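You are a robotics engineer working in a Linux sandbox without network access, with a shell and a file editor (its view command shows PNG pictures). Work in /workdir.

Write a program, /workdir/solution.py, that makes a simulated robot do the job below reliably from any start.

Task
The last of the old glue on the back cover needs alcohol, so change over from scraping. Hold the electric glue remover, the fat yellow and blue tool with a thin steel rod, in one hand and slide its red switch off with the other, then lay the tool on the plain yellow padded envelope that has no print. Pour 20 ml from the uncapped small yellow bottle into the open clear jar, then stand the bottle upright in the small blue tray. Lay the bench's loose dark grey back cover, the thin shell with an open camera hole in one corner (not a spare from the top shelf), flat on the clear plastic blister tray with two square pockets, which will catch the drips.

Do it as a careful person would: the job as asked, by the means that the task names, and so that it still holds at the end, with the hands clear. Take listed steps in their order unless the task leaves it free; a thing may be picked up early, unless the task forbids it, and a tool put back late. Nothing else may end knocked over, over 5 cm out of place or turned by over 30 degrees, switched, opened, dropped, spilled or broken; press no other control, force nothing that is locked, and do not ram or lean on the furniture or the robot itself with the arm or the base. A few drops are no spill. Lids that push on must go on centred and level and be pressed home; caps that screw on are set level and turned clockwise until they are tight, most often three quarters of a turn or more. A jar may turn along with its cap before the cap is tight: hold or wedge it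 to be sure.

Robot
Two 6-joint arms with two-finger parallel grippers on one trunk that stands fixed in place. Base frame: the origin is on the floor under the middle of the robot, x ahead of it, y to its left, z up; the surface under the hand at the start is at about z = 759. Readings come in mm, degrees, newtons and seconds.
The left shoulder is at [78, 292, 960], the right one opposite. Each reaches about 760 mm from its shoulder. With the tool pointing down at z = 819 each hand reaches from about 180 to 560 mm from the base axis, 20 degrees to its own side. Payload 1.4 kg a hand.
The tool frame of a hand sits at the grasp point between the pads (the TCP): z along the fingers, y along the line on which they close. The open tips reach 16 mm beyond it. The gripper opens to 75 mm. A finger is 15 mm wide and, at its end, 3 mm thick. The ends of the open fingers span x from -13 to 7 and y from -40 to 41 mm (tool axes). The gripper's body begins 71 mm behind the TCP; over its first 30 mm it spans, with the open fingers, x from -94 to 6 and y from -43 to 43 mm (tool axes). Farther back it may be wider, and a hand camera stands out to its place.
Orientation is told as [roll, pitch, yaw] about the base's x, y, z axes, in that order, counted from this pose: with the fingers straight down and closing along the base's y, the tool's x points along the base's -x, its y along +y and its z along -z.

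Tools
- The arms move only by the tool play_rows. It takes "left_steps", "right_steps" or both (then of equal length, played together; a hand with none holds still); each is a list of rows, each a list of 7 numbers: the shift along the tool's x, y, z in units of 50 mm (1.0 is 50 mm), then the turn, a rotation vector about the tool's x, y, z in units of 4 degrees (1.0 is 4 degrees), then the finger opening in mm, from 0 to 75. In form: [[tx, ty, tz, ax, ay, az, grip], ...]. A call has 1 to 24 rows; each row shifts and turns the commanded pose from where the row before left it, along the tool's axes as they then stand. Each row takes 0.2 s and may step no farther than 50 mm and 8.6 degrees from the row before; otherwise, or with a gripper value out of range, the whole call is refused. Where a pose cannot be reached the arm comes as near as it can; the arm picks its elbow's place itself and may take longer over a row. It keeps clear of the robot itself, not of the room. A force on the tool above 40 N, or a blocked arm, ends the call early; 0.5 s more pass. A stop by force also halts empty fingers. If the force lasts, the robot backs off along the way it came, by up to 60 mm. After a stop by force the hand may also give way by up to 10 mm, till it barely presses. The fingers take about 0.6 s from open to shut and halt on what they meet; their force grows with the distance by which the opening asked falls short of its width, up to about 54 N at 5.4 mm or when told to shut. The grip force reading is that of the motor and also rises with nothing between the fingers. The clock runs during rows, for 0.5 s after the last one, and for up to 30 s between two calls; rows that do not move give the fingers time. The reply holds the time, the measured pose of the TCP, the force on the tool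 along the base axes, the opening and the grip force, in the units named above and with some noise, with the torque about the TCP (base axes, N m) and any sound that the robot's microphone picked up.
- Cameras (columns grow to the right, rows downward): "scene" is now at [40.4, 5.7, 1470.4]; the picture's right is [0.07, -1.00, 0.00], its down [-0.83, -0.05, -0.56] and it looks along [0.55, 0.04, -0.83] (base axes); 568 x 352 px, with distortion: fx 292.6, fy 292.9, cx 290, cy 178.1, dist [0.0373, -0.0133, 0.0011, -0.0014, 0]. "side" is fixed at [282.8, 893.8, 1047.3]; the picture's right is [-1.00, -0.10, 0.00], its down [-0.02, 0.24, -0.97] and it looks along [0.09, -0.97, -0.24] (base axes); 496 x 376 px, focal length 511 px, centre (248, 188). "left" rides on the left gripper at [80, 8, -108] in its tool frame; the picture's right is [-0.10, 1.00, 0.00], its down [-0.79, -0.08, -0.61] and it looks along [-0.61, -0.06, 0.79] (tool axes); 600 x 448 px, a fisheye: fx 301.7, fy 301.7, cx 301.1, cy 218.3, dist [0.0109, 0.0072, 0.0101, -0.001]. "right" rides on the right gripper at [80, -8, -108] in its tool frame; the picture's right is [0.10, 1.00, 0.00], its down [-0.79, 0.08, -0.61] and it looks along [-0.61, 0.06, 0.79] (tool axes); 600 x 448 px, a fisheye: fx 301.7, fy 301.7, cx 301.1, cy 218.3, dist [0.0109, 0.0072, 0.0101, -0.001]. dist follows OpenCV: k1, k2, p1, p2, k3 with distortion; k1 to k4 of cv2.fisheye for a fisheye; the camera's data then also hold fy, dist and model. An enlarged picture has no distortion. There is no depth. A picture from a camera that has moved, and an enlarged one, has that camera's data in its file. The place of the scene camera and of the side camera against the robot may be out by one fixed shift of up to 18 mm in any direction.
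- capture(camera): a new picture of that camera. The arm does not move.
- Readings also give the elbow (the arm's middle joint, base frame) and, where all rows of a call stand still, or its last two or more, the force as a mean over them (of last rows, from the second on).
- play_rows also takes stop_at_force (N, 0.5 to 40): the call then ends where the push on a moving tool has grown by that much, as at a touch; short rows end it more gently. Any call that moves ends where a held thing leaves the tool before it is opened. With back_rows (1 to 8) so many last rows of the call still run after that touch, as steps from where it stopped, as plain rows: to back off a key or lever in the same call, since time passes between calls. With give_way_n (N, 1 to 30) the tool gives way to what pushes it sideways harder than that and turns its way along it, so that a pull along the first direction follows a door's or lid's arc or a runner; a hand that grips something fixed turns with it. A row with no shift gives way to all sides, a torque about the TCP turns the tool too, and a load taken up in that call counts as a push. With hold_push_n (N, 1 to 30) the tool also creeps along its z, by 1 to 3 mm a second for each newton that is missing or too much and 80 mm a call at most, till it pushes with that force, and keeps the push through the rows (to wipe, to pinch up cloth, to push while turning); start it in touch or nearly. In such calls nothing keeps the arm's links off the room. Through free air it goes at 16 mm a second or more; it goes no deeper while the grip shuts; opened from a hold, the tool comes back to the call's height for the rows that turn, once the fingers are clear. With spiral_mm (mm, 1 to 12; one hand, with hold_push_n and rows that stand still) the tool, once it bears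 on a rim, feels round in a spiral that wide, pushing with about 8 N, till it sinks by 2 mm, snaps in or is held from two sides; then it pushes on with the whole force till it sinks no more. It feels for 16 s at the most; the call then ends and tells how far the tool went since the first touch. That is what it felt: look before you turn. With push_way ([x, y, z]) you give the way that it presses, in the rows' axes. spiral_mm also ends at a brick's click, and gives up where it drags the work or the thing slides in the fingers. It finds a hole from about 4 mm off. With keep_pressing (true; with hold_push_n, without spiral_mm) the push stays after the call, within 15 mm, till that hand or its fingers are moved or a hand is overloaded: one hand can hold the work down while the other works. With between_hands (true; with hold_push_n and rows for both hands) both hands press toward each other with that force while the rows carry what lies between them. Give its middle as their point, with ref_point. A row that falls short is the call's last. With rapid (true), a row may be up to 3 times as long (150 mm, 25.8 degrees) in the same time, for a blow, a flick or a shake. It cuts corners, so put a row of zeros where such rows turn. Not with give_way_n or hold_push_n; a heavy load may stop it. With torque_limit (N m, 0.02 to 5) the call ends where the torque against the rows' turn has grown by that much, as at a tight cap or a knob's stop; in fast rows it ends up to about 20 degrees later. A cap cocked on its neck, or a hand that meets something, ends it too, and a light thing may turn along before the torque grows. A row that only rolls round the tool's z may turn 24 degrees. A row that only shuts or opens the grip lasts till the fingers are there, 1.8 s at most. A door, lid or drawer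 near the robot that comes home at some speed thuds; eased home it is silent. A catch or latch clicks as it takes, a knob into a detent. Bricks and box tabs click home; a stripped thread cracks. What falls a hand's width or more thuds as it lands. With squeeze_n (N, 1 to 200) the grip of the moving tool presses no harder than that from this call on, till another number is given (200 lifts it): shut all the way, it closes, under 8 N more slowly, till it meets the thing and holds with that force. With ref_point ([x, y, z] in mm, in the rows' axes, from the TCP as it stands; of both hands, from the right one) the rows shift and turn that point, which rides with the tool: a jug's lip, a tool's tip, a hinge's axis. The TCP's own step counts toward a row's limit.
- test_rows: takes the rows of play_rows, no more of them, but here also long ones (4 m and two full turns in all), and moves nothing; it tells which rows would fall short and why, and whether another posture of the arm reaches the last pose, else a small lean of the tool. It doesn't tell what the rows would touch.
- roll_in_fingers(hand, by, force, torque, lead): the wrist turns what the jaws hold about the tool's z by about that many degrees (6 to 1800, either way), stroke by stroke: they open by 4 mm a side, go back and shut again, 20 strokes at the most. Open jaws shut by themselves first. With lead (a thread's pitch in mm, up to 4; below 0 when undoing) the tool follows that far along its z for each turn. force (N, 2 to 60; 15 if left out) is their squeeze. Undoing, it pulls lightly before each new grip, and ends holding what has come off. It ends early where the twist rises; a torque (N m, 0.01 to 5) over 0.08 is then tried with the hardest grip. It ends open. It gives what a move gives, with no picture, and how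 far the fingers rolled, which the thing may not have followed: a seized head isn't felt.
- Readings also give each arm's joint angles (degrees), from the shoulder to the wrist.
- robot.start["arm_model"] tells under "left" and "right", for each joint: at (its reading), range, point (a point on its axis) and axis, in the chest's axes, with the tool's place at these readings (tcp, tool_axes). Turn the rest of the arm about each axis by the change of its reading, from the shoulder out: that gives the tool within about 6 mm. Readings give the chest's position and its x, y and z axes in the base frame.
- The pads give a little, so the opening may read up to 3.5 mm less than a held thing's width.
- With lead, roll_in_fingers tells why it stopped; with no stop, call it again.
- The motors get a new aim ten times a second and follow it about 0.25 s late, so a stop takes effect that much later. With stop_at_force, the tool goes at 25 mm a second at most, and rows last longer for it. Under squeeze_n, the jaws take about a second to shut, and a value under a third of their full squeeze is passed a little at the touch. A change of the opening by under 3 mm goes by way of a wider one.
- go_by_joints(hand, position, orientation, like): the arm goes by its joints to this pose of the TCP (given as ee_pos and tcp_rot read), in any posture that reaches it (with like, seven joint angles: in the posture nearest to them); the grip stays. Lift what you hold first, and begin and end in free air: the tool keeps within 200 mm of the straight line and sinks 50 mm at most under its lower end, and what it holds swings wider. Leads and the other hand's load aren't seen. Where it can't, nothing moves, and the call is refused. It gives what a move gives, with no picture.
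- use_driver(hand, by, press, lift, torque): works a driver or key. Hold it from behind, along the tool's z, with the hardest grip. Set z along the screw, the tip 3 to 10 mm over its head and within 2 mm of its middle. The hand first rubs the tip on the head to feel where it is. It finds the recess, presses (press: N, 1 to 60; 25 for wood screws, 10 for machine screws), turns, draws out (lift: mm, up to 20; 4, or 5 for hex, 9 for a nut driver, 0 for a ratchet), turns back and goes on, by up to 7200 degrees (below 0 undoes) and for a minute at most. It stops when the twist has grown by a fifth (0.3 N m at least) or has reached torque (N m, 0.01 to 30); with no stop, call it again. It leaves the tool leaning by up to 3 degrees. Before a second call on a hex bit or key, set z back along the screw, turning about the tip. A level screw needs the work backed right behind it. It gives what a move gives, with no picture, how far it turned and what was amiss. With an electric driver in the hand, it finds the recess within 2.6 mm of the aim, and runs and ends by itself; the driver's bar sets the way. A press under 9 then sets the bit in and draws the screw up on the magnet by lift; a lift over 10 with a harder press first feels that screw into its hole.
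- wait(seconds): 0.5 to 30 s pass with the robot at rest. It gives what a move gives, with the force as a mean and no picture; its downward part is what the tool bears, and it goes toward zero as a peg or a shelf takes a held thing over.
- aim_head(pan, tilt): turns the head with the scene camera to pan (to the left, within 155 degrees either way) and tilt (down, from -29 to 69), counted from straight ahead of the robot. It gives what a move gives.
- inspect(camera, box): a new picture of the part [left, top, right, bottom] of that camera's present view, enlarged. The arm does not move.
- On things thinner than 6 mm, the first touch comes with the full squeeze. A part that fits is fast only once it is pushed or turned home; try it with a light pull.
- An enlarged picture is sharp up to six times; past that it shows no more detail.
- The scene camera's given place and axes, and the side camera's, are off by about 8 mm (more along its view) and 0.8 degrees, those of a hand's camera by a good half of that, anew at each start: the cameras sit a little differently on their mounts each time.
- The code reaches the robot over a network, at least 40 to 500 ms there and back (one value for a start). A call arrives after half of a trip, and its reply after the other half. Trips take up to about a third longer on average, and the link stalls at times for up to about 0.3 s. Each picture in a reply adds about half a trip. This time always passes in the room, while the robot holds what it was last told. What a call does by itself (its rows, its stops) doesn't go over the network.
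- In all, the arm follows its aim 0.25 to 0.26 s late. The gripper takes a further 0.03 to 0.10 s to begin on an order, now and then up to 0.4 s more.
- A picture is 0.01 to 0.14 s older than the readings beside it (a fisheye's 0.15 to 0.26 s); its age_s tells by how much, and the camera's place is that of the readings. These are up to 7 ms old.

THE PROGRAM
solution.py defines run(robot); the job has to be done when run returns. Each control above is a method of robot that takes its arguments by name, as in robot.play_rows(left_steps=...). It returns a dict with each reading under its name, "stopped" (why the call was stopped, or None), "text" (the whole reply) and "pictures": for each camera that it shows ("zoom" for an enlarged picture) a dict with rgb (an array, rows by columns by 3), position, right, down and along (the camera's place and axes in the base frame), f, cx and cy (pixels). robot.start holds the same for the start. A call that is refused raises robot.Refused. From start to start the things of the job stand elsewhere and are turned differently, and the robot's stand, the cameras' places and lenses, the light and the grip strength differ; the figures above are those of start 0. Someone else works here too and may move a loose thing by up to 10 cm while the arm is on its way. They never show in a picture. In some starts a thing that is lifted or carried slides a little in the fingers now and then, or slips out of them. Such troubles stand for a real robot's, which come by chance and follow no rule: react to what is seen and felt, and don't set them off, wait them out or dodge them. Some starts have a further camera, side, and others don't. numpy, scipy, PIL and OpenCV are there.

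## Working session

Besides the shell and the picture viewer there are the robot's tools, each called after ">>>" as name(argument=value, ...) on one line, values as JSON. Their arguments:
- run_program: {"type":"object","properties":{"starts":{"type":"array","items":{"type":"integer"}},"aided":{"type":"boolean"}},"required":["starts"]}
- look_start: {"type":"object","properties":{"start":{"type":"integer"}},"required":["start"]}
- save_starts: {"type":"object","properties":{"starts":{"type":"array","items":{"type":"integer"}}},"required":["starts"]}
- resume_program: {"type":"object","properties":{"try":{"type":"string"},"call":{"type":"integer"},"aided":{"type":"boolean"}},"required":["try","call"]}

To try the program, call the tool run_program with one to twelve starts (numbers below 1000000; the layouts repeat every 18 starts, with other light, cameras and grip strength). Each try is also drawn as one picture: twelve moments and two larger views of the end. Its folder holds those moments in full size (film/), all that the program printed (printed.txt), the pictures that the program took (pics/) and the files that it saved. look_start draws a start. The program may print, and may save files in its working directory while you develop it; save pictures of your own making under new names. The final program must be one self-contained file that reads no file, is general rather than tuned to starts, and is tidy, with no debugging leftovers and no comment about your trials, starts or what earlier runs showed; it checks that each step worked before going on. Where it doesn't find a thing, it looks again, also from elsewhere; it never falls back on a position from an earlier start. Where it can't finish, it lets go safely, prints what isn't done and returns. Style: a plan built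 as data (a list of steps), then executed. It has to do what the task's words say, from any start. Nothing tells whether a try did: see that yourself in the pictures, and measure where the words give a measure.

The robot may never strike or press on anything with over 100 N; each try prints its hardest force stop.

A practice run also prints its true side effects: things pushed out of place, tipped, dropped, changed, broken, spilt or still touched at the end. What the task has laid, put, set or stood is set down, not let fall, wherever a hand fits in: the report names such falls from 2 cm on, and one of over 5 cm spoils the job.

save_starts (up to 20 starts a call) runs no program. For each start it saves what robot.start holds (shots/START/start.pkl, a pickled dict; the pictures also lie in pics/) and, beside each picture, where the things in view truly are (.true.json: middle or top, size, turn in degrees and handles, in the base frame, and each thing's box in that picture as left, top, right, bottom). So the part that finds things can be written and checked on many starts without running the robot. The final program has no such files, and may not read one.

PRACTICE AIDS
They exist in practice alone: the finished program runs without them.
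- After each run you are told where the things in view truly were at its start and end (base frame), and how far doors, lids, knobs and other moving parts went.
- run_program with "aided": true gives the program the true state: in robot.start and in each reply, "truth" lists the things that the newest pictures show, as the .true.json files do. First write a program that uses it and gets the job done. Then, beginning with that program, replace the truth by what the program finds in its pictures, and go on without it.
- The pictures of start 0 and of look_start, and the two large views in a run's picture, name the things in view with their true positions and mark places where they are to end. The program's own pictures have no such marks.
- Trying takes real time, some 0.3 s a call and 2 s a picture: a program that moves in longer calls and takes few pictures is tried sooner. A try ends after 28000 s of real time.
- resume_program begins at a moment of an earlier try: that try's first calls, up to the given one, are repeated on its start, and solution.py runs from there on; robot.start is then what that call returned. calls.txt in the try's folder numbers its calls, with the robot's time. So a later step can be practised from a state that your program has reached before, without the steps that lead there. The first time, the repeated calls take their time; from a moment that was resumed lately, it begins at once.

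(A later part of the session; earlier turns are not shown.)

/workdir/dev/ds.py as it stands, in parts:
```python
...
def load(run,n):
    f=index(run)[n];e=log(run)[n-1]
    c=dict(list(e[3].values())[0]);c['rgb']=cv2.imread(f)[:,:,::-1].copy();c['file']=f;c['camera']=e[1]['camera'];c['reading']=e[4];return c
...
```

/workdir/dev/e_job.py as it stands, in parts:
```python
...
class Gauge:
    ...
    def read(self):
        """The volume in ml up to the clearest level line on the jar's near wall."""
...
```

```bash
cd /workdir; sed -n 700,1060p solution.py
```

```text
        return (np.where((out > 0) & (up > 0), np.hypot(out, up), np.maximum(out, up)) - radii).min(1)

    def room(self, arm, spheres, spare=None):
        """For each pose of the arm's spheres, the least gap to the things; one to the robot itself counts double."""
        names = set(OBSTACLES) & set(self.things) - {spare, self.held}
        return np.min([2 * arm.body_gaps(spheres)] + [self.gaps(name, spheres) for name in names], 0)

    def ease(self, arm, ways, spare=None, opened=False):
        """For each way (a row of poses): 1 if it is well within reach and clear of things, below 0 if it is not."""
        poses = np.reshape(ways, (-1, 4, 4))
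        room = self.room(arm, arm.spheres(poses, self.bulk(arm, opened)), spare)
        return np.minimum(arm.slack(poses) / 12, room / 30).reshape(len(ways), -1).min(1).clip(max=1)

    def access(self, arm, goals, name):
        """The ease of coming down on each of the goals at the thing."""
        return self.ease(arm, [[goal, shift(z=50) @ goal] for goal in goals], name, opened=True)

    def among_best(self, arm, goal, goals, name):
        ease = self.access(arm, [goal, *goals], name)
        return ease[0] > min(ease.max() - 0.2, 0.7)

    def choose(self, arm, goals, name):
        """The index of the best goal at the thing; of many, one that leaves the wrist near its middle."""
        cost = abs(arm.joints(np.array(goals))[:, 3:]).max(1) if len(goals) > 12 else 20 * np.arange(len(goals))
        return (self.access(arm, goals, name) - cost / 1000).argmax()

    def check_way(self, arm, goal, name):
        if self.access(arm, [goal], name)[0] < -0.2:
            raise Trouble(f"there is no clear way to the {name} within reach")

    def clearance(self, arm, poses):
        """For each pose of the hand, the room that it has from the things, the bench, the body and the other arm."""
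        other, spheres = self.other(arm), arm.spheres(np.array(poses), self.bulk(arm))
        beside = gaps_between(spheres, other.spheres(other.pose[None], self.bulk(other)))
        above = (spheres[0][..., 2] - spheres[1]).min(1) - TABLE
        return np.min([self.room(arm, spheres), above, 1.5 * (beside - 18)], 0)

    def route(self, arm, goal):
        """Up (and out or aside, if the robot's body or the other arm is near), across, and down to the goal."""
        own, step, routes = self.bulk(arm), 25 if arm is self.hand else 40, []
        heights = (130, 170, 210, 90, 0) if norm(place(goal) - place(arm.aim)) > 90 else (0, 130)
        for (out, aside), height in product(((0, 0), (70, 0), (0, 70), (40, 130)), heights):
            rises = [TABLE + height - (carry(pose, own[:, :3])[:, 2] - own[:, 3]).min() for pose in (arm.aim, goal)]
            tops = [shift(out, aside * arm.side, max(rise, 0)) @ pose for rise, pose in zip(rises, (arm.aim, goal))]
            stops = [arm.aim] + [top for top, end in zip(tops, (arm.aim, goal)) if not np.allclose(top, end)] + [goal]
            route = [pose for start, end in zip(stops, stops[1:]) for pose in arm.arc(start, end, step)]
            routes.append((min(self.clearance(arm, route).min(), 30) - (out + aside) / 20, route))
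            if routes[-1][0] >= 30:
                break
        return max(routes, key=lambda item: item[0])[1]

    def travel(self, arm, goal):
        """Go to the goal; where the arm is stopped, back off to where there is more room and try once more."""
        for _ in range(2):
            if arm.follow(self.route(arm, goal)):
                return
            if arm is self.hand:
                self.check_hold()
            retreats = [shift(*way) @ arm.aim for way in product((0, -40, 40), (0, -40, 40), (10, 40))]
            arm.move(retreats[np.minimum(self.clearance(arm, retreats), 6 * arm.slack(retreats)).argmax()])
        raise Trouble(f"the {arm.name} arm was stopped on its way")

    def park(self, *arms):
        for arm in arms:
            goal = shift(260, 470 * arm.side, 985) @ downward(10 * arm.side)
            if norm(place(goal) - place(arm.aim)) > 20:
                self.travel(arm, goal)

    def blockers(self, arm, load=True):
        """What hides a part of the hand camera's picture, as groups of points in the tool frame."""
        fingers = hand_spheres(arm.width, arm.side)[:4 * len(FINGER), :3]
        groups = [fingers[fingers[:, 1] * s > 0] for s in (-1, 1)]
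        groups.append(np.array([(x, y, -70) for x in (6, -94) for y in (-43, 43)], float))
        return groups + ([carry(self.seat, SHAPES[self.held].points)] if load and arm is self.hand else [])

    def view(self, arm, points, margin, load=True):
        view = self.cameras[arm].view(points, margin)
        for group in self.blockers(arm, load):
            view.hide(carry(arm.pose, group))
        return view

    def outline(self, name):
        return carry(self.things[name], self.shapes[name].points)

    def prepare(self):
        """Move the hands out of the picture, find where their cameras sit by the fingers, and find the things."""
        self.park(*self.arms)
        for arm, camera in self.cameras.items():
            shape, view = fingertips(arm.width), camera.view(carry(arm.pose, area(130, 130, 0)))
            seen = max((shape.fit(view, arm.pose @ shift(*offset), (6, 6, 6, 0.4, 0.4, 0.4))
                        for offset in product((-8, 0, 8), repeat=3)), key=lambda pose: shape.rank(view, pose))
            if shape.merit(view, seen) > 0.75:
                camera.seat = inv(seen) @ camera.pose
        self.link.call("aim_head", pan=0, tilt=58)
        self.scene = Camera(self.link, "scene", self.link.call("capture", camera="scene")["pictures"]["scene"])
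        self.scene.view(area(200, 700, TABLE, 380))
        self.survey(list(SHAPES), least=0.5)

    def match(self, name, view, *search, floor):
        """The thing's best pose in the view, its merit and its shape; an upset glue remover may lie any way up."""
        shapes = TOOL_SHAPES.values() if name == "tool" and name in self.upset else [self.shapes[name]]
        return max(((*shape.find(view, *search, floor=floor), shape) for shape in shapes), key=lambda item: item[1])

    def survey(self, names, least):
        """Look for the things on the whole bench with the scene camera."""
        view = stitched([self.scene.view(area(330, 390, TABLE, x, y)) for x in (310, 620) for y in (-340, 20, 380)])
        for name in SHAPES:
            if name in names:
                middle = shift(450, 30, TABLE)
                pose, merit, shape = self.match(name, view, middle, (320, 500), 180, (0,), floor=(TABLE, 120))
                if merit > least:
                    self.things[name], self.shapes[name] = view.at_height(pose, TABLE), shape
            if name in ("envelope", "tool") and name in self.things and name != self.held:
                view.hide(self.outline(name))

    def sweep(self, name):
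        """Look for the thing on the whole bench with the cameras of the free hands."""
        for arm in (arm for arm in self.arms if arm is not self.hand):
            self.park(self.other(arm))
            for x, y in ((330, 330), (480, 330), (480, 80), (330, 80)):
                self.travel(arm, shift(x, y * arm.side, 990) @ downward(0, -15))
                self.things[name] = shift(x, y * arm.side, TABLE)
                if self.spot(arm, name, 170, least=0.75):
                    return self.park(arm)
                del self.things[name]
        self.missing.add(name)

    def need(self, *names):
        """Search for those of the things whose place is not known."""
        for name in names:
            if name not in self.things and name not in self.missing:
                self.park(*self.arms)
                self.survey([name], least=0.62)
                if name not in self.things:
                    self.sweep(name)
            if name not in self.things:
                raise Trouble(f"the {name} is not to be seen")

    def spot(self, arm, name, reach, swing=180, least=0.65, behind=None):
        """Look for the thing from where the hand is, and note where it stands.

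        A thing that is partly behind another one does not show its height and tilt well, so these are kept.
        """
        view = self.view(arm, self.outline(name), reach)
        if behind not in (None, self.held):
            view.hide(self.outline(behind))
        floor = (self.things[name][2, 3], 30) if behind else (TABLE, 60)
        pose, merit, shape = self.match(name, view, self.things[name], reach, swing, floor=floor)
        if merit < least or pose[2, 2] < 0.95 or abs(pose[2, 3] - TABLE) > 45:
            return False
        if behind and merit < 0.9:
            pose = view.at_height(pose, floor[0])
        elif merit > 0.75 and not behind:
            pose = arm.level_by(pose)
        self.things[name], self.shapes[name] = upright(pose), shape
        if merit > 0.85:
            self.upset.discard(name)
        return True

    def vantages(self, arm, name, goal):
        """Poses above the goal from which the hand's camera sees the whole thing at a slant, best first."""
        back, aside, camera = unit(goal[:3, 0] * [1, 1, 0]), goal[:3, 1], self.cameras[arm]
        poses = np.array([shift(*x * back + y * aside + [0, 0, up]) @ goal @ turn(y=nod)
                          for up in (90, 130) for nod in (0, -20, 20) for x in (0, 50, -50, 100)
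                          for y in (0, 60, -60, 110, -110, 160, -160)])
        seen = camera.share_seen(poses, self.outline(name), self.blockers(arm)).clip(max=0.92)
        slant = norm(unit(place(poses @ camera.seat) - place(self.things[name]))[:, :2], axis=1).clip(max=0.35)
        lowest = arm.spheres(poses, self.bulk(arm))[0][..., 2].min(1)
        far = norm(place(poses) - place(goal), axis=1) + 200 * norm(poses[:, :3, 2] - goal[:3, 2], axis=1)
        ways_down = [[halfway(pose, goal)] for pose in poses]
        ease = np.minimum(self.ease(arm, poses[:, None]), self.ease(arm, ways_down, name)).clip(max=0.7)
        score = 3 * seen + 1.5 * slant + 2 * ease + ramp(lowest - TABLE, 0, 110) - far / 600
        return poses[np.argsort(-score)]

    def look(self, arm, name, goal):
        """Find the thing with the hand's camera: nearby, farther around, then from elsewhere.

        Where the hand will come near the jar, the jar's place is measured too.
        """
        vantages = self.vantages(arm, name, goal)
        elsewhere = vantages[norm(place(vantages) - place(vantages[0]), axis=1) > 70]
        for vantage in (vantages[0], elsewhere[0]):
            self.travel(arm, vantage)
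            if self.spot(arm, name, 45) or self.spot(arm, name, 130):
                hand = arm.spheres(goal[None], self.bulk(arm))
                if name != "jar" and "jar" in self.things and self.gaps("jar", hand)[0] < 90:
                    self.spot(arm, "jar", 60, least=0.7, behind=name)
                return
        del self.things[name]
        self.upset.add(name)
        raise Trouble(f"the {name} is not where it was seen")

    def check_hold(self):
        """Measure how the held thing sits in the fingers; raises where it has left them."""
        arm, name, shape = self.hand, self.held, SHAPES[self.held]
        guess = arm.pose @ self.seat
        if not 0.4 * self.grip.width < arm.width < self.grip.width + 12 or arm.squeeze < GENTLE / 3:
            self.things[name] = put(upright(guess), [*place(guess)[:2], TABLE])
            self.held = self.hand = None
            self.upset.add(name)
            arm.grip(75)
            raise Trouble(f"the {name} is not in the hand")
        if name == "bottle":    # seen from its mouth, before the fingers; only the outline's size tells how far it is
            view, depths = self.cameras[arm].view(carry(guess, shape.points), 15), (-10, 0, 10)
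        else:
            view, depths = self.view(arm, carry(guess, shape.points), 15, load=False), (0,)
        ray = unit(place(guess) - place(view.pose))
        fits = [shape.fit(view, shift(*ray * depth) @ guess, (4, 4, 4, 5, 5, 5)) for depth in depths]
        if max(shape.rank(view, pose) for pose in fits) < 1.1:
            fits.append(shape.find(view, guess, 25, 20)[0])
        pose = max(fits, key=lambda pose: shape.rank(view, pose))
        if shape.merit(view, pose) > 0.6:
            self.seat = inv(arm.pose) @ pose


class Gauge:
    """Reads the level in the jar from the side, through the camera of a hand at rest."""
    shape, arc = jar_shape(front_arc(28.05, 3)), dotted(front_arc(JAR_RADIUS, 0))

    def __init__(self, camera, jar):
        eye = place(inv(jar) @ camera.pose)
        self.camera, self.jar = camera, jar @ turn(z=np.degrees(np.arctan2(eye[1], eye[0])))
        self.level = FIRST_LEVEL
        self.jar, self.sharpness = self.search(self.view())

    def view(self):
        return self.camera.view(carry(self.jar, self.shape.points), 10)

    def search(self, view):
        """The jar's best pose and its sharpness; the double wall allows near misses, so there are many starts."""
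        ray = place(self.jar) - place(view.pose)
        fits = [self.shape.fit(view, shift(*ray * depth) @ self.jar @ shift(0, y, z), (30, 30, 20, 3, 3, 0.1), 1.5)
                for depth in (-0.04, 0, 0.04) for y in (-1, 1) for z in (-2, 0, 2)]
        return max(((pose, self.shape.sharpness(view, pose)) for pose in fits), key=lambda item: item[1])

    def track(self, view):
        """Follow the jar as the hand creeps. The pouring hand may hide its rim, so only a far better fit ousts it."""
        jar = self.shape.fit(view, self.jar, (1, 1, 1, 0.2, 0.2, 0.1), 1.0)
        sharpness = self.shape.sharpness(view, jar)
        if sharpness < max(0.85 * self.sharpness, 0.34):
            fresh, self.sharpness = self.search(view)
            if self.sharpness > 1.2 * sharpness:
                return fresh
        return jar

    def read(self):
        """The volume in ml up to the clearest level line on the jar's near wall."""
        for _ in range(3):
            view = self.view()
            jar, heights = self.track(view), np.arange(self.level - 2.5, 54, 0.1)
            dots = np.vstack([self.arc + [0, 0, z, 0, 0, 0] for z in heights])
            strength = view.profiles(np.c_[carry(jar, dots[:, :3]), dots[:, 3:] @ jar[:3, :3].T], np.zeros(1))[0]
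            strength = strength.reshape(len(heights), -1).mean(1)
            if strength.max() > 0.3 and self.shape.sharpness(view, jar) > 0.25:
                top = (strength - 0.85 * strength.max()).clip(min=0) * (abs(heights - heights[strength.argmax()]) < 0.7)
                self.jar, self.level = jar, top @ heights / top.sum()
                return np.pi * JAR_RADIUS ** 2 * self.level / 1000
        raise Trouble("the level in the jar cannot be read")


# ---------------------------------------------------------------- the steps

class Job(Bench):
    def __init__(self, robot):
        super().__init__(robot)
        self.tried = Counter()          # how often each grip of each thing, and each way to pour, was tried
        self.first_volumes = []         # read in the jar before any pouring

    def stances(self, name):
        """The poses that the thing may be taken to have: a round one has many."""
        return self.things[name] @ np.array(ROUND[:1] if SHAPES[name].turns else ROUND)

    def like(self, name, expected):
        """The thing's pose; if it is round, turned as expected."""
        return self.things[name] if SHAPES[name].turns else put(expected, place(self.things[name]))

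    def grip_merits(self, name, target):
        """For each arm and grip: how well the thing can be taken and used with it, even if it nods in the fingers."""
        uses = [[[shift(z=up) @ pose for up in (0, 50)] for pose in poses]
                for poses in (self.stances(name), [self.things[target] @ rest for rest in SUPPORTS[target].rests])]
        if name == "bottle":
            uses.append([[self.things["jar"] @ pouring(*pour, tilt) for tilt in POUR_TILTS] for pour in POURS])
        merits = {}
        for (index, grip), arm in product(enumerate(GRIPS[name]), self.arms):
            ease = [np.mean([self.ease(arm, np.array(ways) @ grip.pose @ turn(y=nod), name) for nod in (-7, 0, 7)], 0)
                    .max() for ways in uses]
            merits[arm, index] = min(ease) + sum(ease) / 4 - grip.flaw - 0.3 * self.tried[name, arm, index]
        return merits

    def approach(self, name, target):
        """Choose arm and grip, and look at the thing from above. Returns them with the thing's pose."""
        for _ in range(6):
            merits = self.grip_merits(name, target)
            arm, index = max(merits, key=merits.get)
            self.park(self.other(arm))
            arm.opening, grip = GRIPS[name][index].opening, GRIPS[name][index].pose
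            expected = self.stances(name)[self.choose(arm, self.stances(name) @ grip, name)]
            self.look(arm, name, expected @ grip)
            found, merits = inv(expected) @ self.like(name, expected), self.grip_merits(name, target)
            if self.shapes[name] is not SHAPES[name]:
                self.roll_back(arm, grip)
            elif (norm(place(found)) < 45 and abs(heading(found)) < 20
                  and merits[arm, index] > max(merits.values()) - 0.4
                  and self.among_best(arm, expected @ found @ grip, self.stances(name) @ grip, name)):
                self.tried[name, arm, index] += 1
                self.check_way(arm, expected @ found @ grip, name)
                return arm, GRIPS[name][index], expected
        raise Trouble(f"the {name} does not lie ready to be taken")

    def take(self, name, target):
        """Pick the thing up so that it can later be set down on the target."""
        self.need(name, target, *["jar"] * (name == "bottle"))
        arm, grip, stance = self.approach(name, target)
        for up, reach in ((70, 25), (grip.near, 12)):
            for _ in range(3):
                stance = self.like(name, stance)
                arm.settle(shift(z=up) @ stance @ grip.pose, 2.5, 25)
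                if not (self.spot(arm, name, reach, 10) or up > grip.near and self.spot(arm, name, 110, 20)):
                    raise Trouble(f"the {name} is no longer where it was seen")
                if norm(place(self.things[name]) - place(stance)) < 20:
                    break
        stance = self.like(name, stance)
        arm.settle(shift(z=grip.near - 6) @ stance @ grip.pose)
        if not (arm.lower(stance @ grip.pose) < 14 if name == "cover" else arm.settle(stance @ grip.pose, 1.5, 8)):
            arm.move(shift(z=70) @ arm.aim)
            raise Trouble(f"the fingers did not get round the {name}")
        self.held, self.hand, self.grip, self.seat = name, arm, grip, inv(arm.pose) @ stance
        arm.grip(0, squeeze_n=SQUEEZES[name])
        for up, step in ((25, 6), (50, 15)):
            arm.move(shift(z=up) @ arm.aim, step)
            self.check_grip()

    def check_grip(self, slide=22):
        """Where the held thing has slid too far in the fingers to go on, set it down so that it is taken afresh."""
        name = self.held
        self.check_hold()
        if norm(place(inv(self.seat)) - place(self.grip.pose)) > slide:
            self.clear_away()
            raise Trouble(f"the {name} has slid in the fingers")

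    def roll_back(self, arm, grip):
        """Roll the glue remover on toward lying with its switch up: one finger strokes its flank upward and over."""
        def hand(y, z):
            return self.things["tool"] @ shift(26, y, z) @ grip
        self.tried["roll"] += 1
        if self.tried["roll"] > 5:
            raise Trouble("the glue remover does not lie with its switch up")
        roll = next(roll for roll, shape in TOOL_SHAPES.items() if shape is self.shapes["tool"])
        ways = [np.sign(roll)] if roll < 180 else [-1, 1]
        way = ways[self.ease(arm, [[hand(60 * way, 0)] for way in ways], "tool").argmax()]
        for up in (70, 35):
            arm.settle(hand(0, up), 2.5, 25)
            self.spot(arm, "tool", 20, 10)
        if arm.settle(hand(0, -2), 1.5, 8):
            for y, z in ((6, -2), (14, 1), (22, 6), (30, 11), (38, 16), (46, 20), (56, 24)):
                arm.settle(hand(way * y, z), 1.5, 4, 3)
        arm.move(shift(z=55) @ arm.aim, 10)
        self.things["tool"] = self.things["tool"] @ shift(y=32 * way)
        self.upset.add("tool")

    def lay(self, name, target):
```

```bash
cd /workdir; sed -n 321,455p solution.py; sed -n 1060,1125p solution.py
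```

```text
class View:
    """A picture without distortion, with the pose of its camera."""

    def __init__(self, rgb, pose, focal, centre):
        self.rgb, self.pose, self.focal, self.centre = np.clip(rgb, 0, 1).astype(np.float32), pose, focal, centre
        self.clear = np.ones(rgb.shape[:2], np.float32)
        self.edges = edge_field(self.rgb, 1.2)

    def pixels(self, points):
        local = carry(inv(self.pose), points)
        return self.centre + self.focal * local[..., :2] / np.maximum(local[..., 2:], 5.0)

    def at_height(self, pose, height):
        """The pose, stood upright where its line of sight meets that height."""
        ray = place(pose) - place(self.pose)
        return upright(shift(*ray * (height - pose[2, 3]) / ray[2]) @ pose)

    def hide(self, points):
        """Ignore the part of the picture behind the convex hull of the points."""
        hull = cv2.convexHull(np.clip(self.pixels(points), -3e4, 3e4).astype(np.int32))
        cv2.fillConvexPoly(self.clear, hull, 0)
        cv2.polylines(self.clear, [hull], True, 0, 9)

    @staticmethod
    def sample(image, pixels):
        return cv2.remap(image, np.float32(pixels).reshape(len(pixels), -1, 2), None, cv2.INTER_LINEAR)

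    def profiles(self, dots, offsets):
        """Edge strength (0 to 1) across each dot at the offsets (mm), with pixels, normals and scale."""
        at = self.pixels(dots[:, :3])
        normal = unit(self.pixels(dots[:, :3] + 0.1 * dots[:, 3:]) - at)[:, ::-1] * [1, -1]
        scale = self.focal / np.maximum(carry(inv(self.pose), dots[:, :3])[:, 2], 5.0)
        across = at[:, None] + (scale[:, None] * normal)[:, None] * offsets[:, None]
        square = np.stack([normal[:, 0] ** 2 - normal[:, 1] ** 2, 2 * normal[:, 0] * normal[:, 1]], 1)
        field = self.sample(self.edges, across)
        power = 3 * (field * square[:, None]).sum(-1) - 2 * norm(field, axis=-1)
        slope = np.sqrt(np.maximum(power, 0))
        return slope / (slope + 1.5) * self.sample(self.clear, across), at, normal, scale


def stitched(views):
    """One view out of several enlargements of the same camera."""
    focal = min(view.focal for view in views)
    corners = np.array([(corner - view.centre) * focal / view.focal
                        for view in views for corner in (0, view.rgb.shape[1::-1])])
    centre, (columns, rows) = -corners.min(0), np.ptp(corners, axis=0).astype(int)
    rgb = np.zeros((rows, columns, 3), np.float32)
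    for view in views:
        scale = focal / view.focal
        cv2.warpAffine(view.rgb, np.c_[scale * np.eye(2), centre - scale * view.centre], (columns, rows), rgb,
                       borderMode=cv2.BORDER_TRANSPARENT)
    return View(rgb, views[0].pose, focal, centre)


class Camera:
    """Takes enlarged, white-balanced pictures. A hand's camera rides on its arm."""

    def __init__(self, link, name, picture, arm=None):
        self.link, self.name, self.arm, self.gain = link, name, arm, None
        self.focal, self.centre = picture["f"], np.array([picture["cx"], picture["cy"]])
        self.size = np.array(picture["rgb"].shape[1::-1])
        pose = shift(*picture["position"])
        pose[:3, :3] = Rotation.from_matrix(np.array([picture[k] for k in ("right", "down", "along")]).T).as_matrix()
        self.seat = inv(arm.pose) @ pose if arm else pose

    @property
    def pose(self):
        return self.arm.pose @ self.seat if self.arm else self.seat

    def pixels(self, local):
        """Roughly where points, given in the camera's axes, lie in the whole picture."""
        angle = np.arctan2(norm(local[..., :2], axis=-1), local[..., 2])[..., None]
        return self.centre + self.focal * unit(local[..., :2]) * (angle if self.arm else np.tan(angle.clip(0, 1.4)))

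    def share_seen(self, hands, points, blockers):
        """For each pose of the hand, how much of the points is in the picture and not behind the blockers."""
        clear = np.zeros(self.size[::-1], np.uint8)
        cv2.circle(clear, tuple(map(int, self.centre)), int(self.focal), 1, -1)
        clear[:6] = clear[-6:] = clear[:, :6] = clear[:, -6:] = 0
        for blocker in blockers:
            cv2.fillConvexPoly(clear, cv2.convexHull(self.pixels(carry(inv(self.seat), blocker)).astype(np.int32)), 0)
        return View.sample(clear, self.pixels(carry(inv(hands @ self.seat), points))).mean(1)

    def view(self, points, margin=0.0):
        """An enlargement of the part of the picture that holds the points, with at most 4 pixels to the mm."""
        spread = margin * np.vstack([np.diag([1, 1, 0.3]), np.diag([-1, -1, -0.3])])
        local = carry(inv(self.pose), (points[:, None] + spread).reshape(-1, 3))
        at = self.pixels(local)
        if self.arm:
            at = np.clip(at, self.centre - 0.85 * self.focal, self.centre + 0.85 * self.focal)
        low = np.clip(at.min(0), 0, self.size - 60)
        high = np.clip(at.max(0), low + 60, self.size)
        picture = self.link.call("inspect", camera=self.name, box=[int(v) for v in (*low, *high)])["pictures"]["zoom"]
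        rgb = picture["rgb"] / 255.0
        if self.gain is None:
            bright = rgb.max(2)
            self.gain = 0.38 / np.median(rgb[(rgb.min(2) > 0.7 * bright) & (bright > np.percentile(bright, 35))], 0)
        scale = min(1.0, 4 * max(local[:, 2].mean(), 100) / picture["f"])
        rgb = cv2.resize(rgb * self.gain, None, fx=scale, fy=scale, interpolation=cv2.INTER_AREA)
        return View(rgb, self.pose, scale * picture["f"], scale * np.array([picture["cx"], picture["cy"]]) - 0.5)


class Shape:
    """What a thing looks like, with the origin in the middle of its foot.

    lines are always visible, bands lie on the first solid, solids are convex and show their outline;
    patches are (colour, weight, points); the shape repeats after `turns` degrees (0 if round);
    extra points only count for keeping clear of things.
    """

    def __init__(self, radius, height, turns, lines=(), bands=(), solids=(), patches=(), extra=()):
        self.radius, self.height, self.turns, self.solids, self.patches = radius, height, turns, solids, patches
        self.lines, self.bands = (np.vstack([np.zeros((0, 6))] + [dotted(line) for line in group])
                                  for group in (lines, bands))
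        self.points = np.vstack([self.lines[::3, :3], *(solid[::2] for solid in solids)])
        self.bulk = np.vstack([self.points[::3], *extra])

    def dots(self, pose, view):
        """The edges that the view should show of the thing at this pose, in the base frame."""
        eye, parts = place(inv(pose) @ view.pose), [self.lines]
        if len(self.bands):
            hull = ConvexHull(self.solids[0]).equations
            outward = hull[(self.bands[:, :3] @ hull[:, :3].T + hull[:, 3]).argmax(1), :3]
            parts.append(self.bands[(outward * unit(eye - self.bands[:, :3])).sum(1) > 0.2])
        for solid in self.solids:
            corners = cv2.convexHull(np.float32(view.pixels(carry(pose, solid))), returnPoints=False)[:, 0]
            parts.append(dotted(solid[np.r_[corners, corners[0]]]))
        dots = np.vstack(parts)
        return np.c_[carry(pose, dots[:, :3]), dots[:, 3:] @ pose[:3, :3].T]

    def search(self, view, guess, reach, swing, count):
        """Likely (score, pose) within reach (x, y) and swing of the guess, from the view flattened layer by layer."""
        cell, pad = 2.0, int(self.radius / 2) + 14
        xs, ys = (cell * np.arange(-(size // cell) - pad, size // cell + pad + 1) for size in np.broadcast_to(reach, 2))
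        fine = np.dstack(np.meshgrid(*(v[0] + cell * (np.arange(2 * len(v)) / 2 - 0.25) for v in (xs, ys))))
    def lay(self, name, target):
        """Set the held thing down on the target, let go, and see that it lies there."""
        self.need(target)
        arm, support = self.hand, SUPPORTS[target]

        def goals():
            return [self.things[target] @ rest @ inv(self.seat) for rest in support.rests]

        def astray(pose):
            return (abs(place(inv(self.things[target]) @ pose)[:2]) > support.leeway).any()
        for _ in range(3):
            expected = goals()[self.choose(arm, goals(), target)]
            self.look(arm, target, expected)
            index = np.argmin([norm(turning(inv(expected) @ goal)) for goal in goals()])
            goal = goals()[index]
            if norm(place(goal) - place(expected)) < 50 and self.among_best(arm, goal, goals(), target):
                break
        self.check_way(arm, goal, target)
        for aside in (True, False):
            self.travel(arm, halfway(arm.pose, goals()[index]) if aside else shift(z=48) @ goals()[index])
            self.check_hold()
            self.spot(arm, target, 20, 10, 0.55, behind=name)
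        arm.settle(shift(z=38) @ goals()[index], 2)
        height = arm.lower(goals()[index])
        self.spot(arm, target, 12, 10, 0.55, behind=name)
        if abs(height) > DEEPEST or astray(arm.pose @ self.seat):
            arm.move(shift(z=60) @ arm.aim)
            raise Trouble(f"the {name} did not come to rest on the {target}")
        self.let_go()
        if not self.spot(arm, name, 25, 20):
            self.look(arm, name, shift(z=-60) @ arm.aim)
        self.things[target][2, 3] = self.things[name][2, 3] - support.rests[0][2, 3]
        if not self.spot(arm, target, 30, 10, 0.6, behind=name):
            self.spot(arm, target, 120, behind=name)
        if astray(self.things[name]):
            raise Trouble(f"the {name} does not lie well on the {target}")

    def let_go(self):
        arm, name = self.hand, self.held
        self.things[name] = upright(arm.pose @ self.seat)
        self.held = self.hand = None
        arm.grip(min(arm.width + 8, 75))
        arm.grip(self.grip.opening)
        arm.move(shift(z=30) @ arm.aim, 8)
        arm.move(shift(z=55) @ arm.aim)

    def meeting(self, holder, pusher):
        """Where to hold the glue remover, and the pusher's pose in its frame with the tip at the switch."""
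        lean = np.clip(85 - np.degrees(np.arccos(-self.seat[2, 2])), 45, 62)
        pushes = [shift(SWITCH_FRONT, 0, 25) @ turn(y=lean) @ downward(yaw) @ shift(3, 0, -16) for yaw in (90, -90)]
        options = [(shift(x, y, z) @ turn(z=yaw), push) for z in (910, 940) for x in (400, 360, 440)
                   for y in (0, 60, -60) for yaw in range(-120, 121, 15) for push in pushes]
        holding = self.ease(holder, [[spot @ inv(self.seat)] for spot, _ in options])
        pushing = self.ease(pusher, [[spot @ shift(x, 0, z) @ push for x, z in ((-15, 0), (60, 60))]
                                     for spot, push in options])
        return options[np.minimum(holding, pushing).argmax()]

    def see_switch(self, pusher, tool, reach, least):
        """The held glue remover's pose as the pusher sees it, and whether its switch is off (None if hidden)."""
        shape = SHAPES["tool"]
        view = self.view(pusher, carry(tool, shape.points), reach)
        tool, merit = shape.find(view, tool, reach, 15)
        if merit < least:
            raise Trouble("the glue remover is not to be seen in the other hand")
        slot = np.arange(-16, 8, 0.2)
        points = np.stack([np.c_[slot, np.full((len(slot), 2), (y, 27.5))] for y in (-1.5, 0, 1.5)])
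```

```bash
cd /workdir; cat runs/049_start153/pics/389_zoom.json; echo; ls shots | head -30 | tr '\n' ' '; python - <<'E'
import json,glob
f=sorted(glob.glob('/workdir/shots/9/pics/*scene*.true.json'))
print(f)
if f:
    d=json.load(open(f[0]))
    d=d if isinstance(d,list) else d.get('things',d)
    for t in d:
        if any(k in str(t.get('name')) for k in ('cable','cover','blister')): print(json.dumps(t)[:900])
E
```

```text
{"position": [571.1, -298.2, 948.0], "right": [0.9735, -0.2052, -0.1009], "down": [-0.1038, -0.7899, 0.6044], "along": [-0.2037, -0.578, -0.7903], "f": 503.0, "cx": 174.2, "cy": 558.0, "age_s": 0.179}
0 1 10 11 12 13 14 15 16 17 2 3 4 5 6 7 8 9 ['/workdir/shots/9/pics/000_scene.true.json']
{"name": "phone back cover", "centre": [414.0, -352.0, 760.0], "size": [73.0, 158.0, 2.0], "yaw": -43.0, "tilt": 0, "foot_top_z": [759.0, 761.0], "box": [390, 239, 423, 278]}
{"name": "two-pocket blister tray", "centre": [579.0, -328.0, 761.0], "size": [104.0, 172.0, 4.0], "yaw": -6.0, "tilt": 0, "foot_top_z": [759.0, 763.0], "box": [336, 195, 393, 219]}
```

```bash
cd /workdir; cmp solution.py dev/final_v24.py && cat > solution.py <<'E'
def run(robot):
    seen = {}
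    for camera in ("scene", "right"):
        for thing in robot.capture(camera=camera).get("truth", []):
            seen[thing["name"]] = thing
    for name, thing in seen.items():
        if any(k in name for k in ("cable", "phone back cover", "blister", "yellow needle", "glue remover")):
            print({k: v for k, v in thing.items() if k != "box"})
E
```

```text
(no output)
```

>>> resume_program(try="049_start153", call=355, aided=true)

```text
start 153: the program ran to its end; ended at 395 s after 2 calls; force stops 0; side effects: none; picture: runs/050_start153/film.png
truly, at the start (base frame, mm): electric glue remover middle [683.0, 78.0, 772.0], turned -38.0 degrees; wide padded envelope middle [460.0, 213.0, 761.0], turned -100.0 degrees; yellow needle bottle middle [502.0, -18.0, 806.0], turned 50.0 degrees; alcohol jar middle [445.0, 62.0, 791.0], turned 2.0 degrees; screw tray middle [408.0, -36.0, 765.0], turned -106.0 degrees; phone back cover middle [414.0, -352.0, 760.0], turned -43.0 degrees; two-pocket blister tray middle [579.0, -328.0, 761.0], turned -6.0 degrees; needle cap middle [600.0, 350.0, 783.0], turned -90.0 degrees; jar lid middle [600.0, 450.0, 765.0], turned -90.0 degrees
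truly, at the end (base frame, mm): electric glue remover middle [461.0, 213.0, 774.0], turned -10.0 degrees; wide padded envelope middle [460.0, 213.0, 760.0], turned -100.0 degrees; yellow needle bottle middle [409.0, -36.0, 809.0], turned 48.0 degrees; alcohol jar middle [445.0, 62.0, 791.0], turned 2.0 degrees; screw tray middle [408.0, -36.0, 765.0], turned -106.0 degrees; phone back cover middle [582.0, -327.0, 767.0], turned 162.0 degrees; two-pocket blister tray middle [583.0, -329.0, 761.0], turned -5.0 degrees; jar lid middle [600.0, 450.0, 765.0], turned -90.0 degrees; needle cap middle [600.0, 350.0, 783.0], turned -90.0 degrees; glue remover rod middle [537.0, 199.0, 775.0], turned to 611696.3 degrees (shut 0.0, open 360.0)
truly, parts that move: glue remover rod turns from 0 (shut) to 360 (open) degrees: 261318 at the start, 261318 to 611696 on the way, 611696 at the end
{'name': 'electric glue remover', 'centre': [461.0, 213.0, 774.0], 'size': [101.0, 36.0, 25.0], 'yaw': -10.0, 'tilt': 0, 'foot_top_z': [762.0, 787.0]}
{'name': 'yellow needle bottle', 'centre': [409.0, -36.0, 809.0], 'size': [36.0, 36.0, 95.0], 'yaw': 48.0, 'tilt': 0, 'foot_top_z': [762.0, 857.0]}
{'name': 'phone back cover', 'centre': [582.0, -327.0, 767.0], 'size': [73.0, 158.0, 2.0], 'yaw': 162.0, 'tilt': 3, 'foot_top_z': [763.0, 770.0]}
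{'name': 'two-pocket blister tray', 'centre': [583.0, -329.0, 761.0], 'size': [104.0, 172.0, 4.0], 'yaw': -5.0, 'tilt': 0, 'foot_top_z': [759.0, 763.0]}
{'name': 'glue remover rod', 'centre': [537.0, 199.0, 775.0], 'moves': 'turns', 'axis': [0.98, -0.18, 0.0], 'pivot': [513.0, 203.0, 774.0], 'now': 611696.3, 'shut_open': [0.0, 360.0]}
```

>>> resume_program(try="049_start159", call=320, aided=true)

```text
start 159: the program ran to its end; ended at 326 s after 2 calls; force stops 0; side effects: none; picture: runs/051_start159/film.png
truly, at the start (base frame, mm): electric glue remover middle [583.0, 179.0, 772.0], turned -38.0 degrees; wide padded envelope middle [402.0, 332.0, 761.0], turned 80.0 degrees; yellow needle bottle middle [412.0, -51.0, 806.0], turned 84.0 degrees; alcohol jar middle [381.0, 30.0, 791.0], turned -22.0 degrees; screw tray middle [333.0, -65.0, 765.0], turned 10.0 degrees; phone back cover middle [323.0, -265.0, 760.0], turned -31.0 degrees; two-pocket blister tray middle [470.0, -180.0, 761.0], turned -161.0 degrees; charging cable middle [586.0, -352.0, 763.0]; replacement screen middle [658.0, -207.0, 761.0], turned -29.0 degrees; clamping rubber band middle [695.0, -295.0, 766.0]; rubber-banded phone middle [695.0, -295.0, 766.0], turned -24.0 degrees; charging plug middle [596.0, -49.0, 767.0], turned -9.0 degrees; charging board middle [652.0, -95.0, 761.0], turned -94.0 degrees; glue tube cap middle [730.0, -430.0, 773.0], turned -90.0 degrees; glue tube middle [740.0, -167.0, 772.0], turned -66.0 degrees; SIM tray middle [691.0, -66.0, 763.0], turned -103.0 degrees
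truly, at the end (base frame, mm): electric glue remover middle [404.0, 334.0, 774.0], turned -10.0 degrees; glue remover switch middle [398.0, 335.0, 789.0], slid to 0.0 (shut 0.0, open 6.0); wide padded envelope middle [402.0, 332.0, 760.0], turned 80.0 degrees; yellow needle bottle middle [332.0, -64.0, 809.0], turned 96.0 degrees; alcohol jar middle [381.0, 30.0, 791.0], turned -22.0 degrees; screw tray middle [333.0, -65.0, 765.0], turned 10.0 degrees; phone back cover middle [473.0, -182.0, 767.0], turned 18.0 degrees; two-pocket blister tray middle [476.0, -180.0, 761.0], turned -162.0 degrees; needle cap middle [500.0, 450.0, 783.0], turned -90.0 degrees; jar lid middle [500.0, 550.0, 765.0], turned -90.0 degrees; glue remover rod middle [481.0, 320.0, 775.0], turned to 499282.5 degrees (shut 0.0, open 360.0); charging cable middle [586.0, -352.0, 763.0]
truly, parts that move: screwdriver swivel turns from 0 (shut) to 360 (open) degrees: 0 at the start, 0 to 0 on the way, 0 at the end; glue remover rod turns from 0 (shut) to 360 (open) degrees: 251774 at the start, 251774 to 499282 on the way, 499282 at the end; glue remover switch slides from 0 (shut) to 6 (open) mm: 0 at the start, 0 to 0 on the way, 0 at the end
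{'name': 'electric glue remover', 'centre': [404.0, 334.0, 774.0], 'size': [101.0, 36.0, 25.0], 'yaw': -10.0, 'tilt': 0, 'foot_top_z': [762.0, 787.0]}
{'name': 'yellow needle bottle', 'centre': [332.0, -64.0, 809.0], 'size': [36.0, 36.0, 95.0], 'yaw': 96.0, 'tilt': 0, 'foot_top_z': [762.0, 857.0]}
{'name': 'phone back cover', 'centre': [473.0, -182.0, 767.0], 'size': [73.0, 158.0, 2.0], 'yaw': 18.0, 'tilt': 2, 'foot_top_z': [763.0, 770.0]}
{'name': 'two-pocket blister tray', 'centre': [476.0, -180.0, 761.0], 'size': [104.0, 172.0, 4.0], 'yaw': -162.0, 'tilt': 0, 'foot_top_z': [759.0, 763.0]}
{'name': 'glue remover rod', 'centre': [481.0, 320.0, 775.0], 'moves': 'turns', 'axis': [0.98, -0.18, 0.0], 'pivot': [457.0, 324.0, 774.0], 'now': 499282.5, 'shut_open': [0.0, 360.0]}
{'name': 'charging cable', 'centre': [586.0, -352.0, 763.0], 'corners': [[792.0, -550.0, 772.0], [594.0, -65.0, 767.0], [522.0, -174.0, 765.0], [730.0, -546.0, 762.0]], 'top_z': 772.0}
{'name': 'glue remover switch', 'centre': [398.0, 335.0, 789.0], 'handles': [[398.0, 335.0, 790.0]], 'moves': 'slides', 'axis': [0.98, -0.18, 0.0], 'now': 0.0, 'shut_open': [0.0, 6.0]}
```

>>> resume_program(try="049_start157", call=301, aided=true)

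```text
start 157: the program ran to its end; ended at 391 s after 2 calls; force stops 0; side effects: none; picture: runs/052_start157/film.png
truly, at the start (base frame, mm): electric glue remover middle [583.0, 229.0, 772.0], turned -38.0 degrees; glue remover switch middle [582.0, 229.0, 787.0], slid to 6.0 (shut 0.0, open 6.0); wide padded envelope middle [318.0, 362.0, 761.0], turned 176.0 degrees; yellow needle bottle middle [400.0, -7.0, 806.0], turned 149.0 degrees; alcohol jar middle [477.0, 115.0, 791.0], turned 137.0 degrees; screw tray middle [271.0, 155.0, 765.0], turned -2.0 degrees; phone back cover middle [298.0, -119.0, 760.0], turned 103.0 degrees; two-pocket blister tray middle [470.0, -223.0, 761.0], turned -159.0 degrees; charging cable middle [587.0, -303.0, 763.0]; replacement screen middle [658.0, -157.0, 761.0], turned -29.0 degrees; clamping rubber band middle [695.0, -245.0, 766.0]; rubber-banded phone middle [695.0, -245.0, 766.0], turned -24.0 degrees; glue tube cap middle [730.0, -380.0, 773.0], turned -90.0 degrees; charging board middle [652.0, -45.0, 761.0], turned -94.0 degrees; charging plug middle [596.0, 1.0, 767.0], turned -9.0 degrees; needle cap middle [500.0, 500.0, 783.0], turned -90.0 degrees
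truly, at the end (base frame, mm): electric glue remover middle [318.0, 358.0, 774.0], turned 86.0 degrees; wide padded envelope middle [318.0, 362.0, 760.0], turned 176.0 degrees; yellow needle bottle middle [273.0, 157.0, 809.0], turned -176.0 degrees; alcohol jar middle [477.0, 115.0, 791.0], turned 137.0 degrees; screw tray middle [271.0, 155.0, 765.0], turned -2.0 degrees; phone back cover middle [467.0, -221.0, 767.0], turned 20.0 degrees; two-pocket blister tray middle [473.0, -220.0, 761.0], turned -159.0 degrees; glue remover rod middle [324.0, 435.0, 775.0], turned to 572787.8 degrees (shut 0.0, open 360.0); needle cap middle [500.0, 500.0, 783.0], turned -90.0 degrees; jar lid middle [500.0, 600.0, 765.0], turned -90.0 degrees; charging cable middle [587.0, -303.0, 763.0]
truly, parts that move: glue remover switch slides from 0 (shut) to 6 (open) mm: 6 at the start, -0 to 6 on the way, 0 at the end; screwdriver swivel turns from 0 (shut) to 360 (open) degrees: 0 at the start, 0 to 0 on the way, 0 at the end; glue remover rod turns from 0 (shut) to 360 (open) degrees: 275661 at the start, 275661 to 572788 on the way, 572788 at the end
{'name': 'electric glue remover', 'centre': [318.0, 358.0, 774.0], 'size': [101.0, 36.0, 25.0], 'yaw': 86.0, 'tilt': 0, 'foot_top_z': [762.0, 787.0]}
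{'name': 'glue remover switch', 'centre': [318.0, 351.0, 789.0], 'handles': [[318.0, 351.0, 790.0]], 'moves': 'slides', 'axis': [0.07, 1.0, 0.0], 'now': 0.0, 'shut_open': [0.0, 6.0]}
{'name': 'yellow needle bottle', 'centre': [273.0, 157.0, 809.0], 'size': [36.0, 36.0, 95.0], 'yaw': -176.0, 'tilt': 0, 'foot_top_z': [762.0, 857.0]}
{'name': 'phone back cover', 'centre': [467.0, -221.0, 767.0], 'size': [73.0, 158.0, 2.0], 'yaw': 20.0, 'tilt': 2, 'foot_top_z': [763.0, 770.0]}
{'name': 'two-pocket blister tray', 'centre': [473.0, -220.0, 761.0], 'size': [104.0, 172.0, 4.0], 'yaw': -159.0, 'tilt': 0, 'foot_top_z': [759.0, 763.0]}
{'name': 'glue remover rod', 'centre': [324.0, 435.0, 775.0], 'moves': 'turns', 'axis': [0.07, 1.0, 0.0], 'pivot': [322.0, 412.0, 774.0], 'now': 572787.8, 'shut_open': [0.0, 360.0]}
{'name': 'charging cable', 'centre': [587.0, -303.0, 763.0], 'corners': [[792.0, -500.0, 772.0], [594.0, -15.0, 767.0], [521.0, -124.0, 761.0], [730.0, -496.0, 762.0]], 'top_z': 772.0}
```

>>> resume_program(try="049_start158", call=312, aided=true)

```text
start 158: the program ran to its end; ended at 380 s after 2 calls; force stops 0; side effects: none; picture: runs/053_start158/film.png
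truly, at the start (base frame, mm): electric glue remover middle [633.0, 229.0, 772.0], turned -38.0 degrees; wide padded envelope middle [364.0, 382.0, 761.0], turned -28.0 degrees; yellow needle bottle middle [455.0, 105.0, 806.0], turned -163.0 degrees; alcohol jar middle [517.0, 227.0, 791.0], turned 53.0 degrees; screw tray middle [398.0, 26.0, 765.0], turned -15.0 degrees; phone back cover middle [350.0, -196.0, 760.0], turned -17.0 degrees; two-pocket blister tray middle [531.0, -205.0, 762.0], turned 65.0 degrees; charging cable middle [636.0, -300.0, 763.0]; replacement screen middle [708.0, -157.0, 761.0], turned -29.0 degrees; rubber-banded phone middle [745.0, -245.0, 766.0], turned -24.0 degrees; glue tube cap middle [780.0, -380.0, 773.0], turned -90.0 degrees; charging plug middle [646.0, 1.0, 767.0], turned -9.0 degrees; charging board middle [702.0, -45.0, 761.0], turned -94.0 degrees; needle cap middle [550.0, 500.0, 783.0], turned -90.0 degrees; glue tube middle [790.0, -117.0, 772.0], turned -66.0 degrees
truly, at the end (base frame, mm): electric glue remover middle [366.0, 378.0, 774.0], turned 62.0 degrees; wide padded envelope middle [364.0, 382.0, 760.0], turned -28.0 degrees; yellow needle bottle middle [400.0, 27.0, 809.0], turned -169.0 degrees; alcohol jar middle [517.0, 227.0, 791.0], turned 53.0 degrees; screw tray middle [398.0, 26.0, 765.0], turned -15.0 degrees; phone back cover middle [538.0, -200.0, 768.0], turned -126.0 degrees; two-pocket blister tray middle [531.0, -205.0, 762.0], turned 65.0 degrees; glue remover rod middle [403.0, 447.0, 775.0], turned to 544102.4 degrees (shut 0.0, open 360.0); needle cap middle [550.0, 500.0, 783.0], turned -90.0 degrees; jar lid middle [550.0, 600.0, 765.0], turned -90.0 degrees
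truly, parts that move: screwdriver swivel turns from 0 (shut) to 360 (open) degrees: 0 at the start, 0 to 0 on the way, 0 at the end; glue remover rod turns from 0 (shut) to 360 (open) degrees: 262558 at the start, 262558 to 544102 on the way, 544102 at the end
{'name': 'electric glue remover', 'centre': [366.0, 378.0, 774.0], 'size': [101.0, 36.0, 25.0], 'yaw': 62.0, 'tilt': 0, 'foot_top_z': [762.0, 787.0]}
{'name': 'yellow needle bottle', 'centre': [400.0, 27.0, 809.0], 'size': [36.0, 36.0, 95.0], 'yaw': -169.0, 'tilt': 0, 'foot_top_z': [762.0, 857.0]}
{'name': 'phone back cover', 'centre': [538.0, -200.0, 768.0], 'size': [73.0, 158.0, 2.0], 'yaw': -126.0, 'tilt': 2, 'foot_top_z': [763.0, 773.0]}
{'name': 'two-pocket blister tray', 'centre': [531.0, -205.0, 762.0], 'size': [104.0, 172.0, 4.0], 'yaw': 65.0, 'tilt': 0, 'foot_top_z': [759.0, 764.0]}
{'name': 'glue remover rod', 'centre': [403.0, 447.0, 775.0], 'moves': 'turns', 'axis': [0.47, 0.88, 0.0], 'pivot': [391.0, 426.0, 774.0], 'now': 544102.4, 'shut_open': [0.0, 360.0]}
```

```bash
cd /workdir; cp solution.py dev/probe.py; cp dev/final_v24.py solution.py; cmp solution.py dev/final_v24.py && echo restored
```

```text
restored
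```

```bash
cd /workdir; cmp solution.py runs/049_start161/solution.py && cmp solution.py runs/048_start138/solution.py && echo "same file as in both batches"; python -c "import ast;ast.parse(open('solution.py').read());print('parses')"; grep -n "open(\|imwrite\|truth\|pickle\|print(" solution.py; tail -62 solution.py
```

```text
same file as in both batches
parses
1284:        print(f"{'Done' if abs(left) < 4 else 'Not done exactly'}: {amount - left:.1f} of {amount} ml poured")
1339:            print(f"Not done: {step.text} ({reason})")
                if left < 0.6 * GUSH:
                    break
                tilt_by(11, 3)
        finally:
            if self.held:
                tilt_by(-tilt, 7)
        print(f"{'Done' if abs(left) < 4 else 'Not done exactly'}: {amount - left:.1f} of {amount} ml poured")

    def clear_away(self):
        """Put what is still held back where it was taken from, and take the hands out of the way."""
        if self.held:
            arm = self.hand
            self.park(self.other(arm))
            goals = self.stances(self.held) @ inv(self.seat)
            swings = np.array([norm(turning(inv(arm.pose) @ goal)) for goal in goals])
            goal = goals[(self.ease(arm, [[goal] for goal in goals]) - swings / 500).argmax()]
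            self.travel(arm, shift(z=50) @ goal)
            arm.lower(goal)
            self.let_go()
        self.park(*self.arms)


# ---------------------------------------------------------------- the plan

Step = namedtuple("Step", "text holding action arguments")
TOOL, BOTTLE, COVER = ("tool", "envelope"), ("bottle", "tray"), ("cover", "blister")    # a thing and where it goes
PLAN = [
    Step("find the things", None, Job.prepare, ()),
    Step("slide the glue remover's switch off", TOOL, Job.switch_off, ()),
    Step("lay the glue remover on the envelope", TOOL, Job.lay, TOOL),
    Step("pour 20 ml into the jar", BOTTLE, Job.pour, (20,)),
    Step("stand the bottle in the blue tray", BOTTLE, Job.lay, BOTTLE),
    Step("lay the back cover on the blister tray", COVER, Job.lay, COVER),
    Step("take the hands clear", None, Job.clear_away, ()),
]
ATTEMPTS = 6


def carry_out(job, step):
    """Do the step, first picking up what it needs in the hand; returns None, or what went wrong.

    Where it keeps failing, the thing is put back and taken afresh.
    """
    reasons = []
    for attempt in range(ATTEMPTS):
        try:
            if step.holding and (job.held != step.holding[0] or attempt in (2, 4)):
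                if job.held:
                    job.clear_away()
                job.take(*step.holding)
            return step.action(job, *step.arguments)
        except (Trouble, LookupError, ValueError, cv2.error) as trouble:    # the latter from a useless picture
            reasons.append(str(trouble) or type(trouble).__name__)
    return "; ".join(dict.fromkeys(reasons))


def run(robot):
    job = Job(robot)
    for step in PLAN:
        reason = carry_out(job, step)
        if reason:
            print(f"Not done: {step.text} ({reason})")
```

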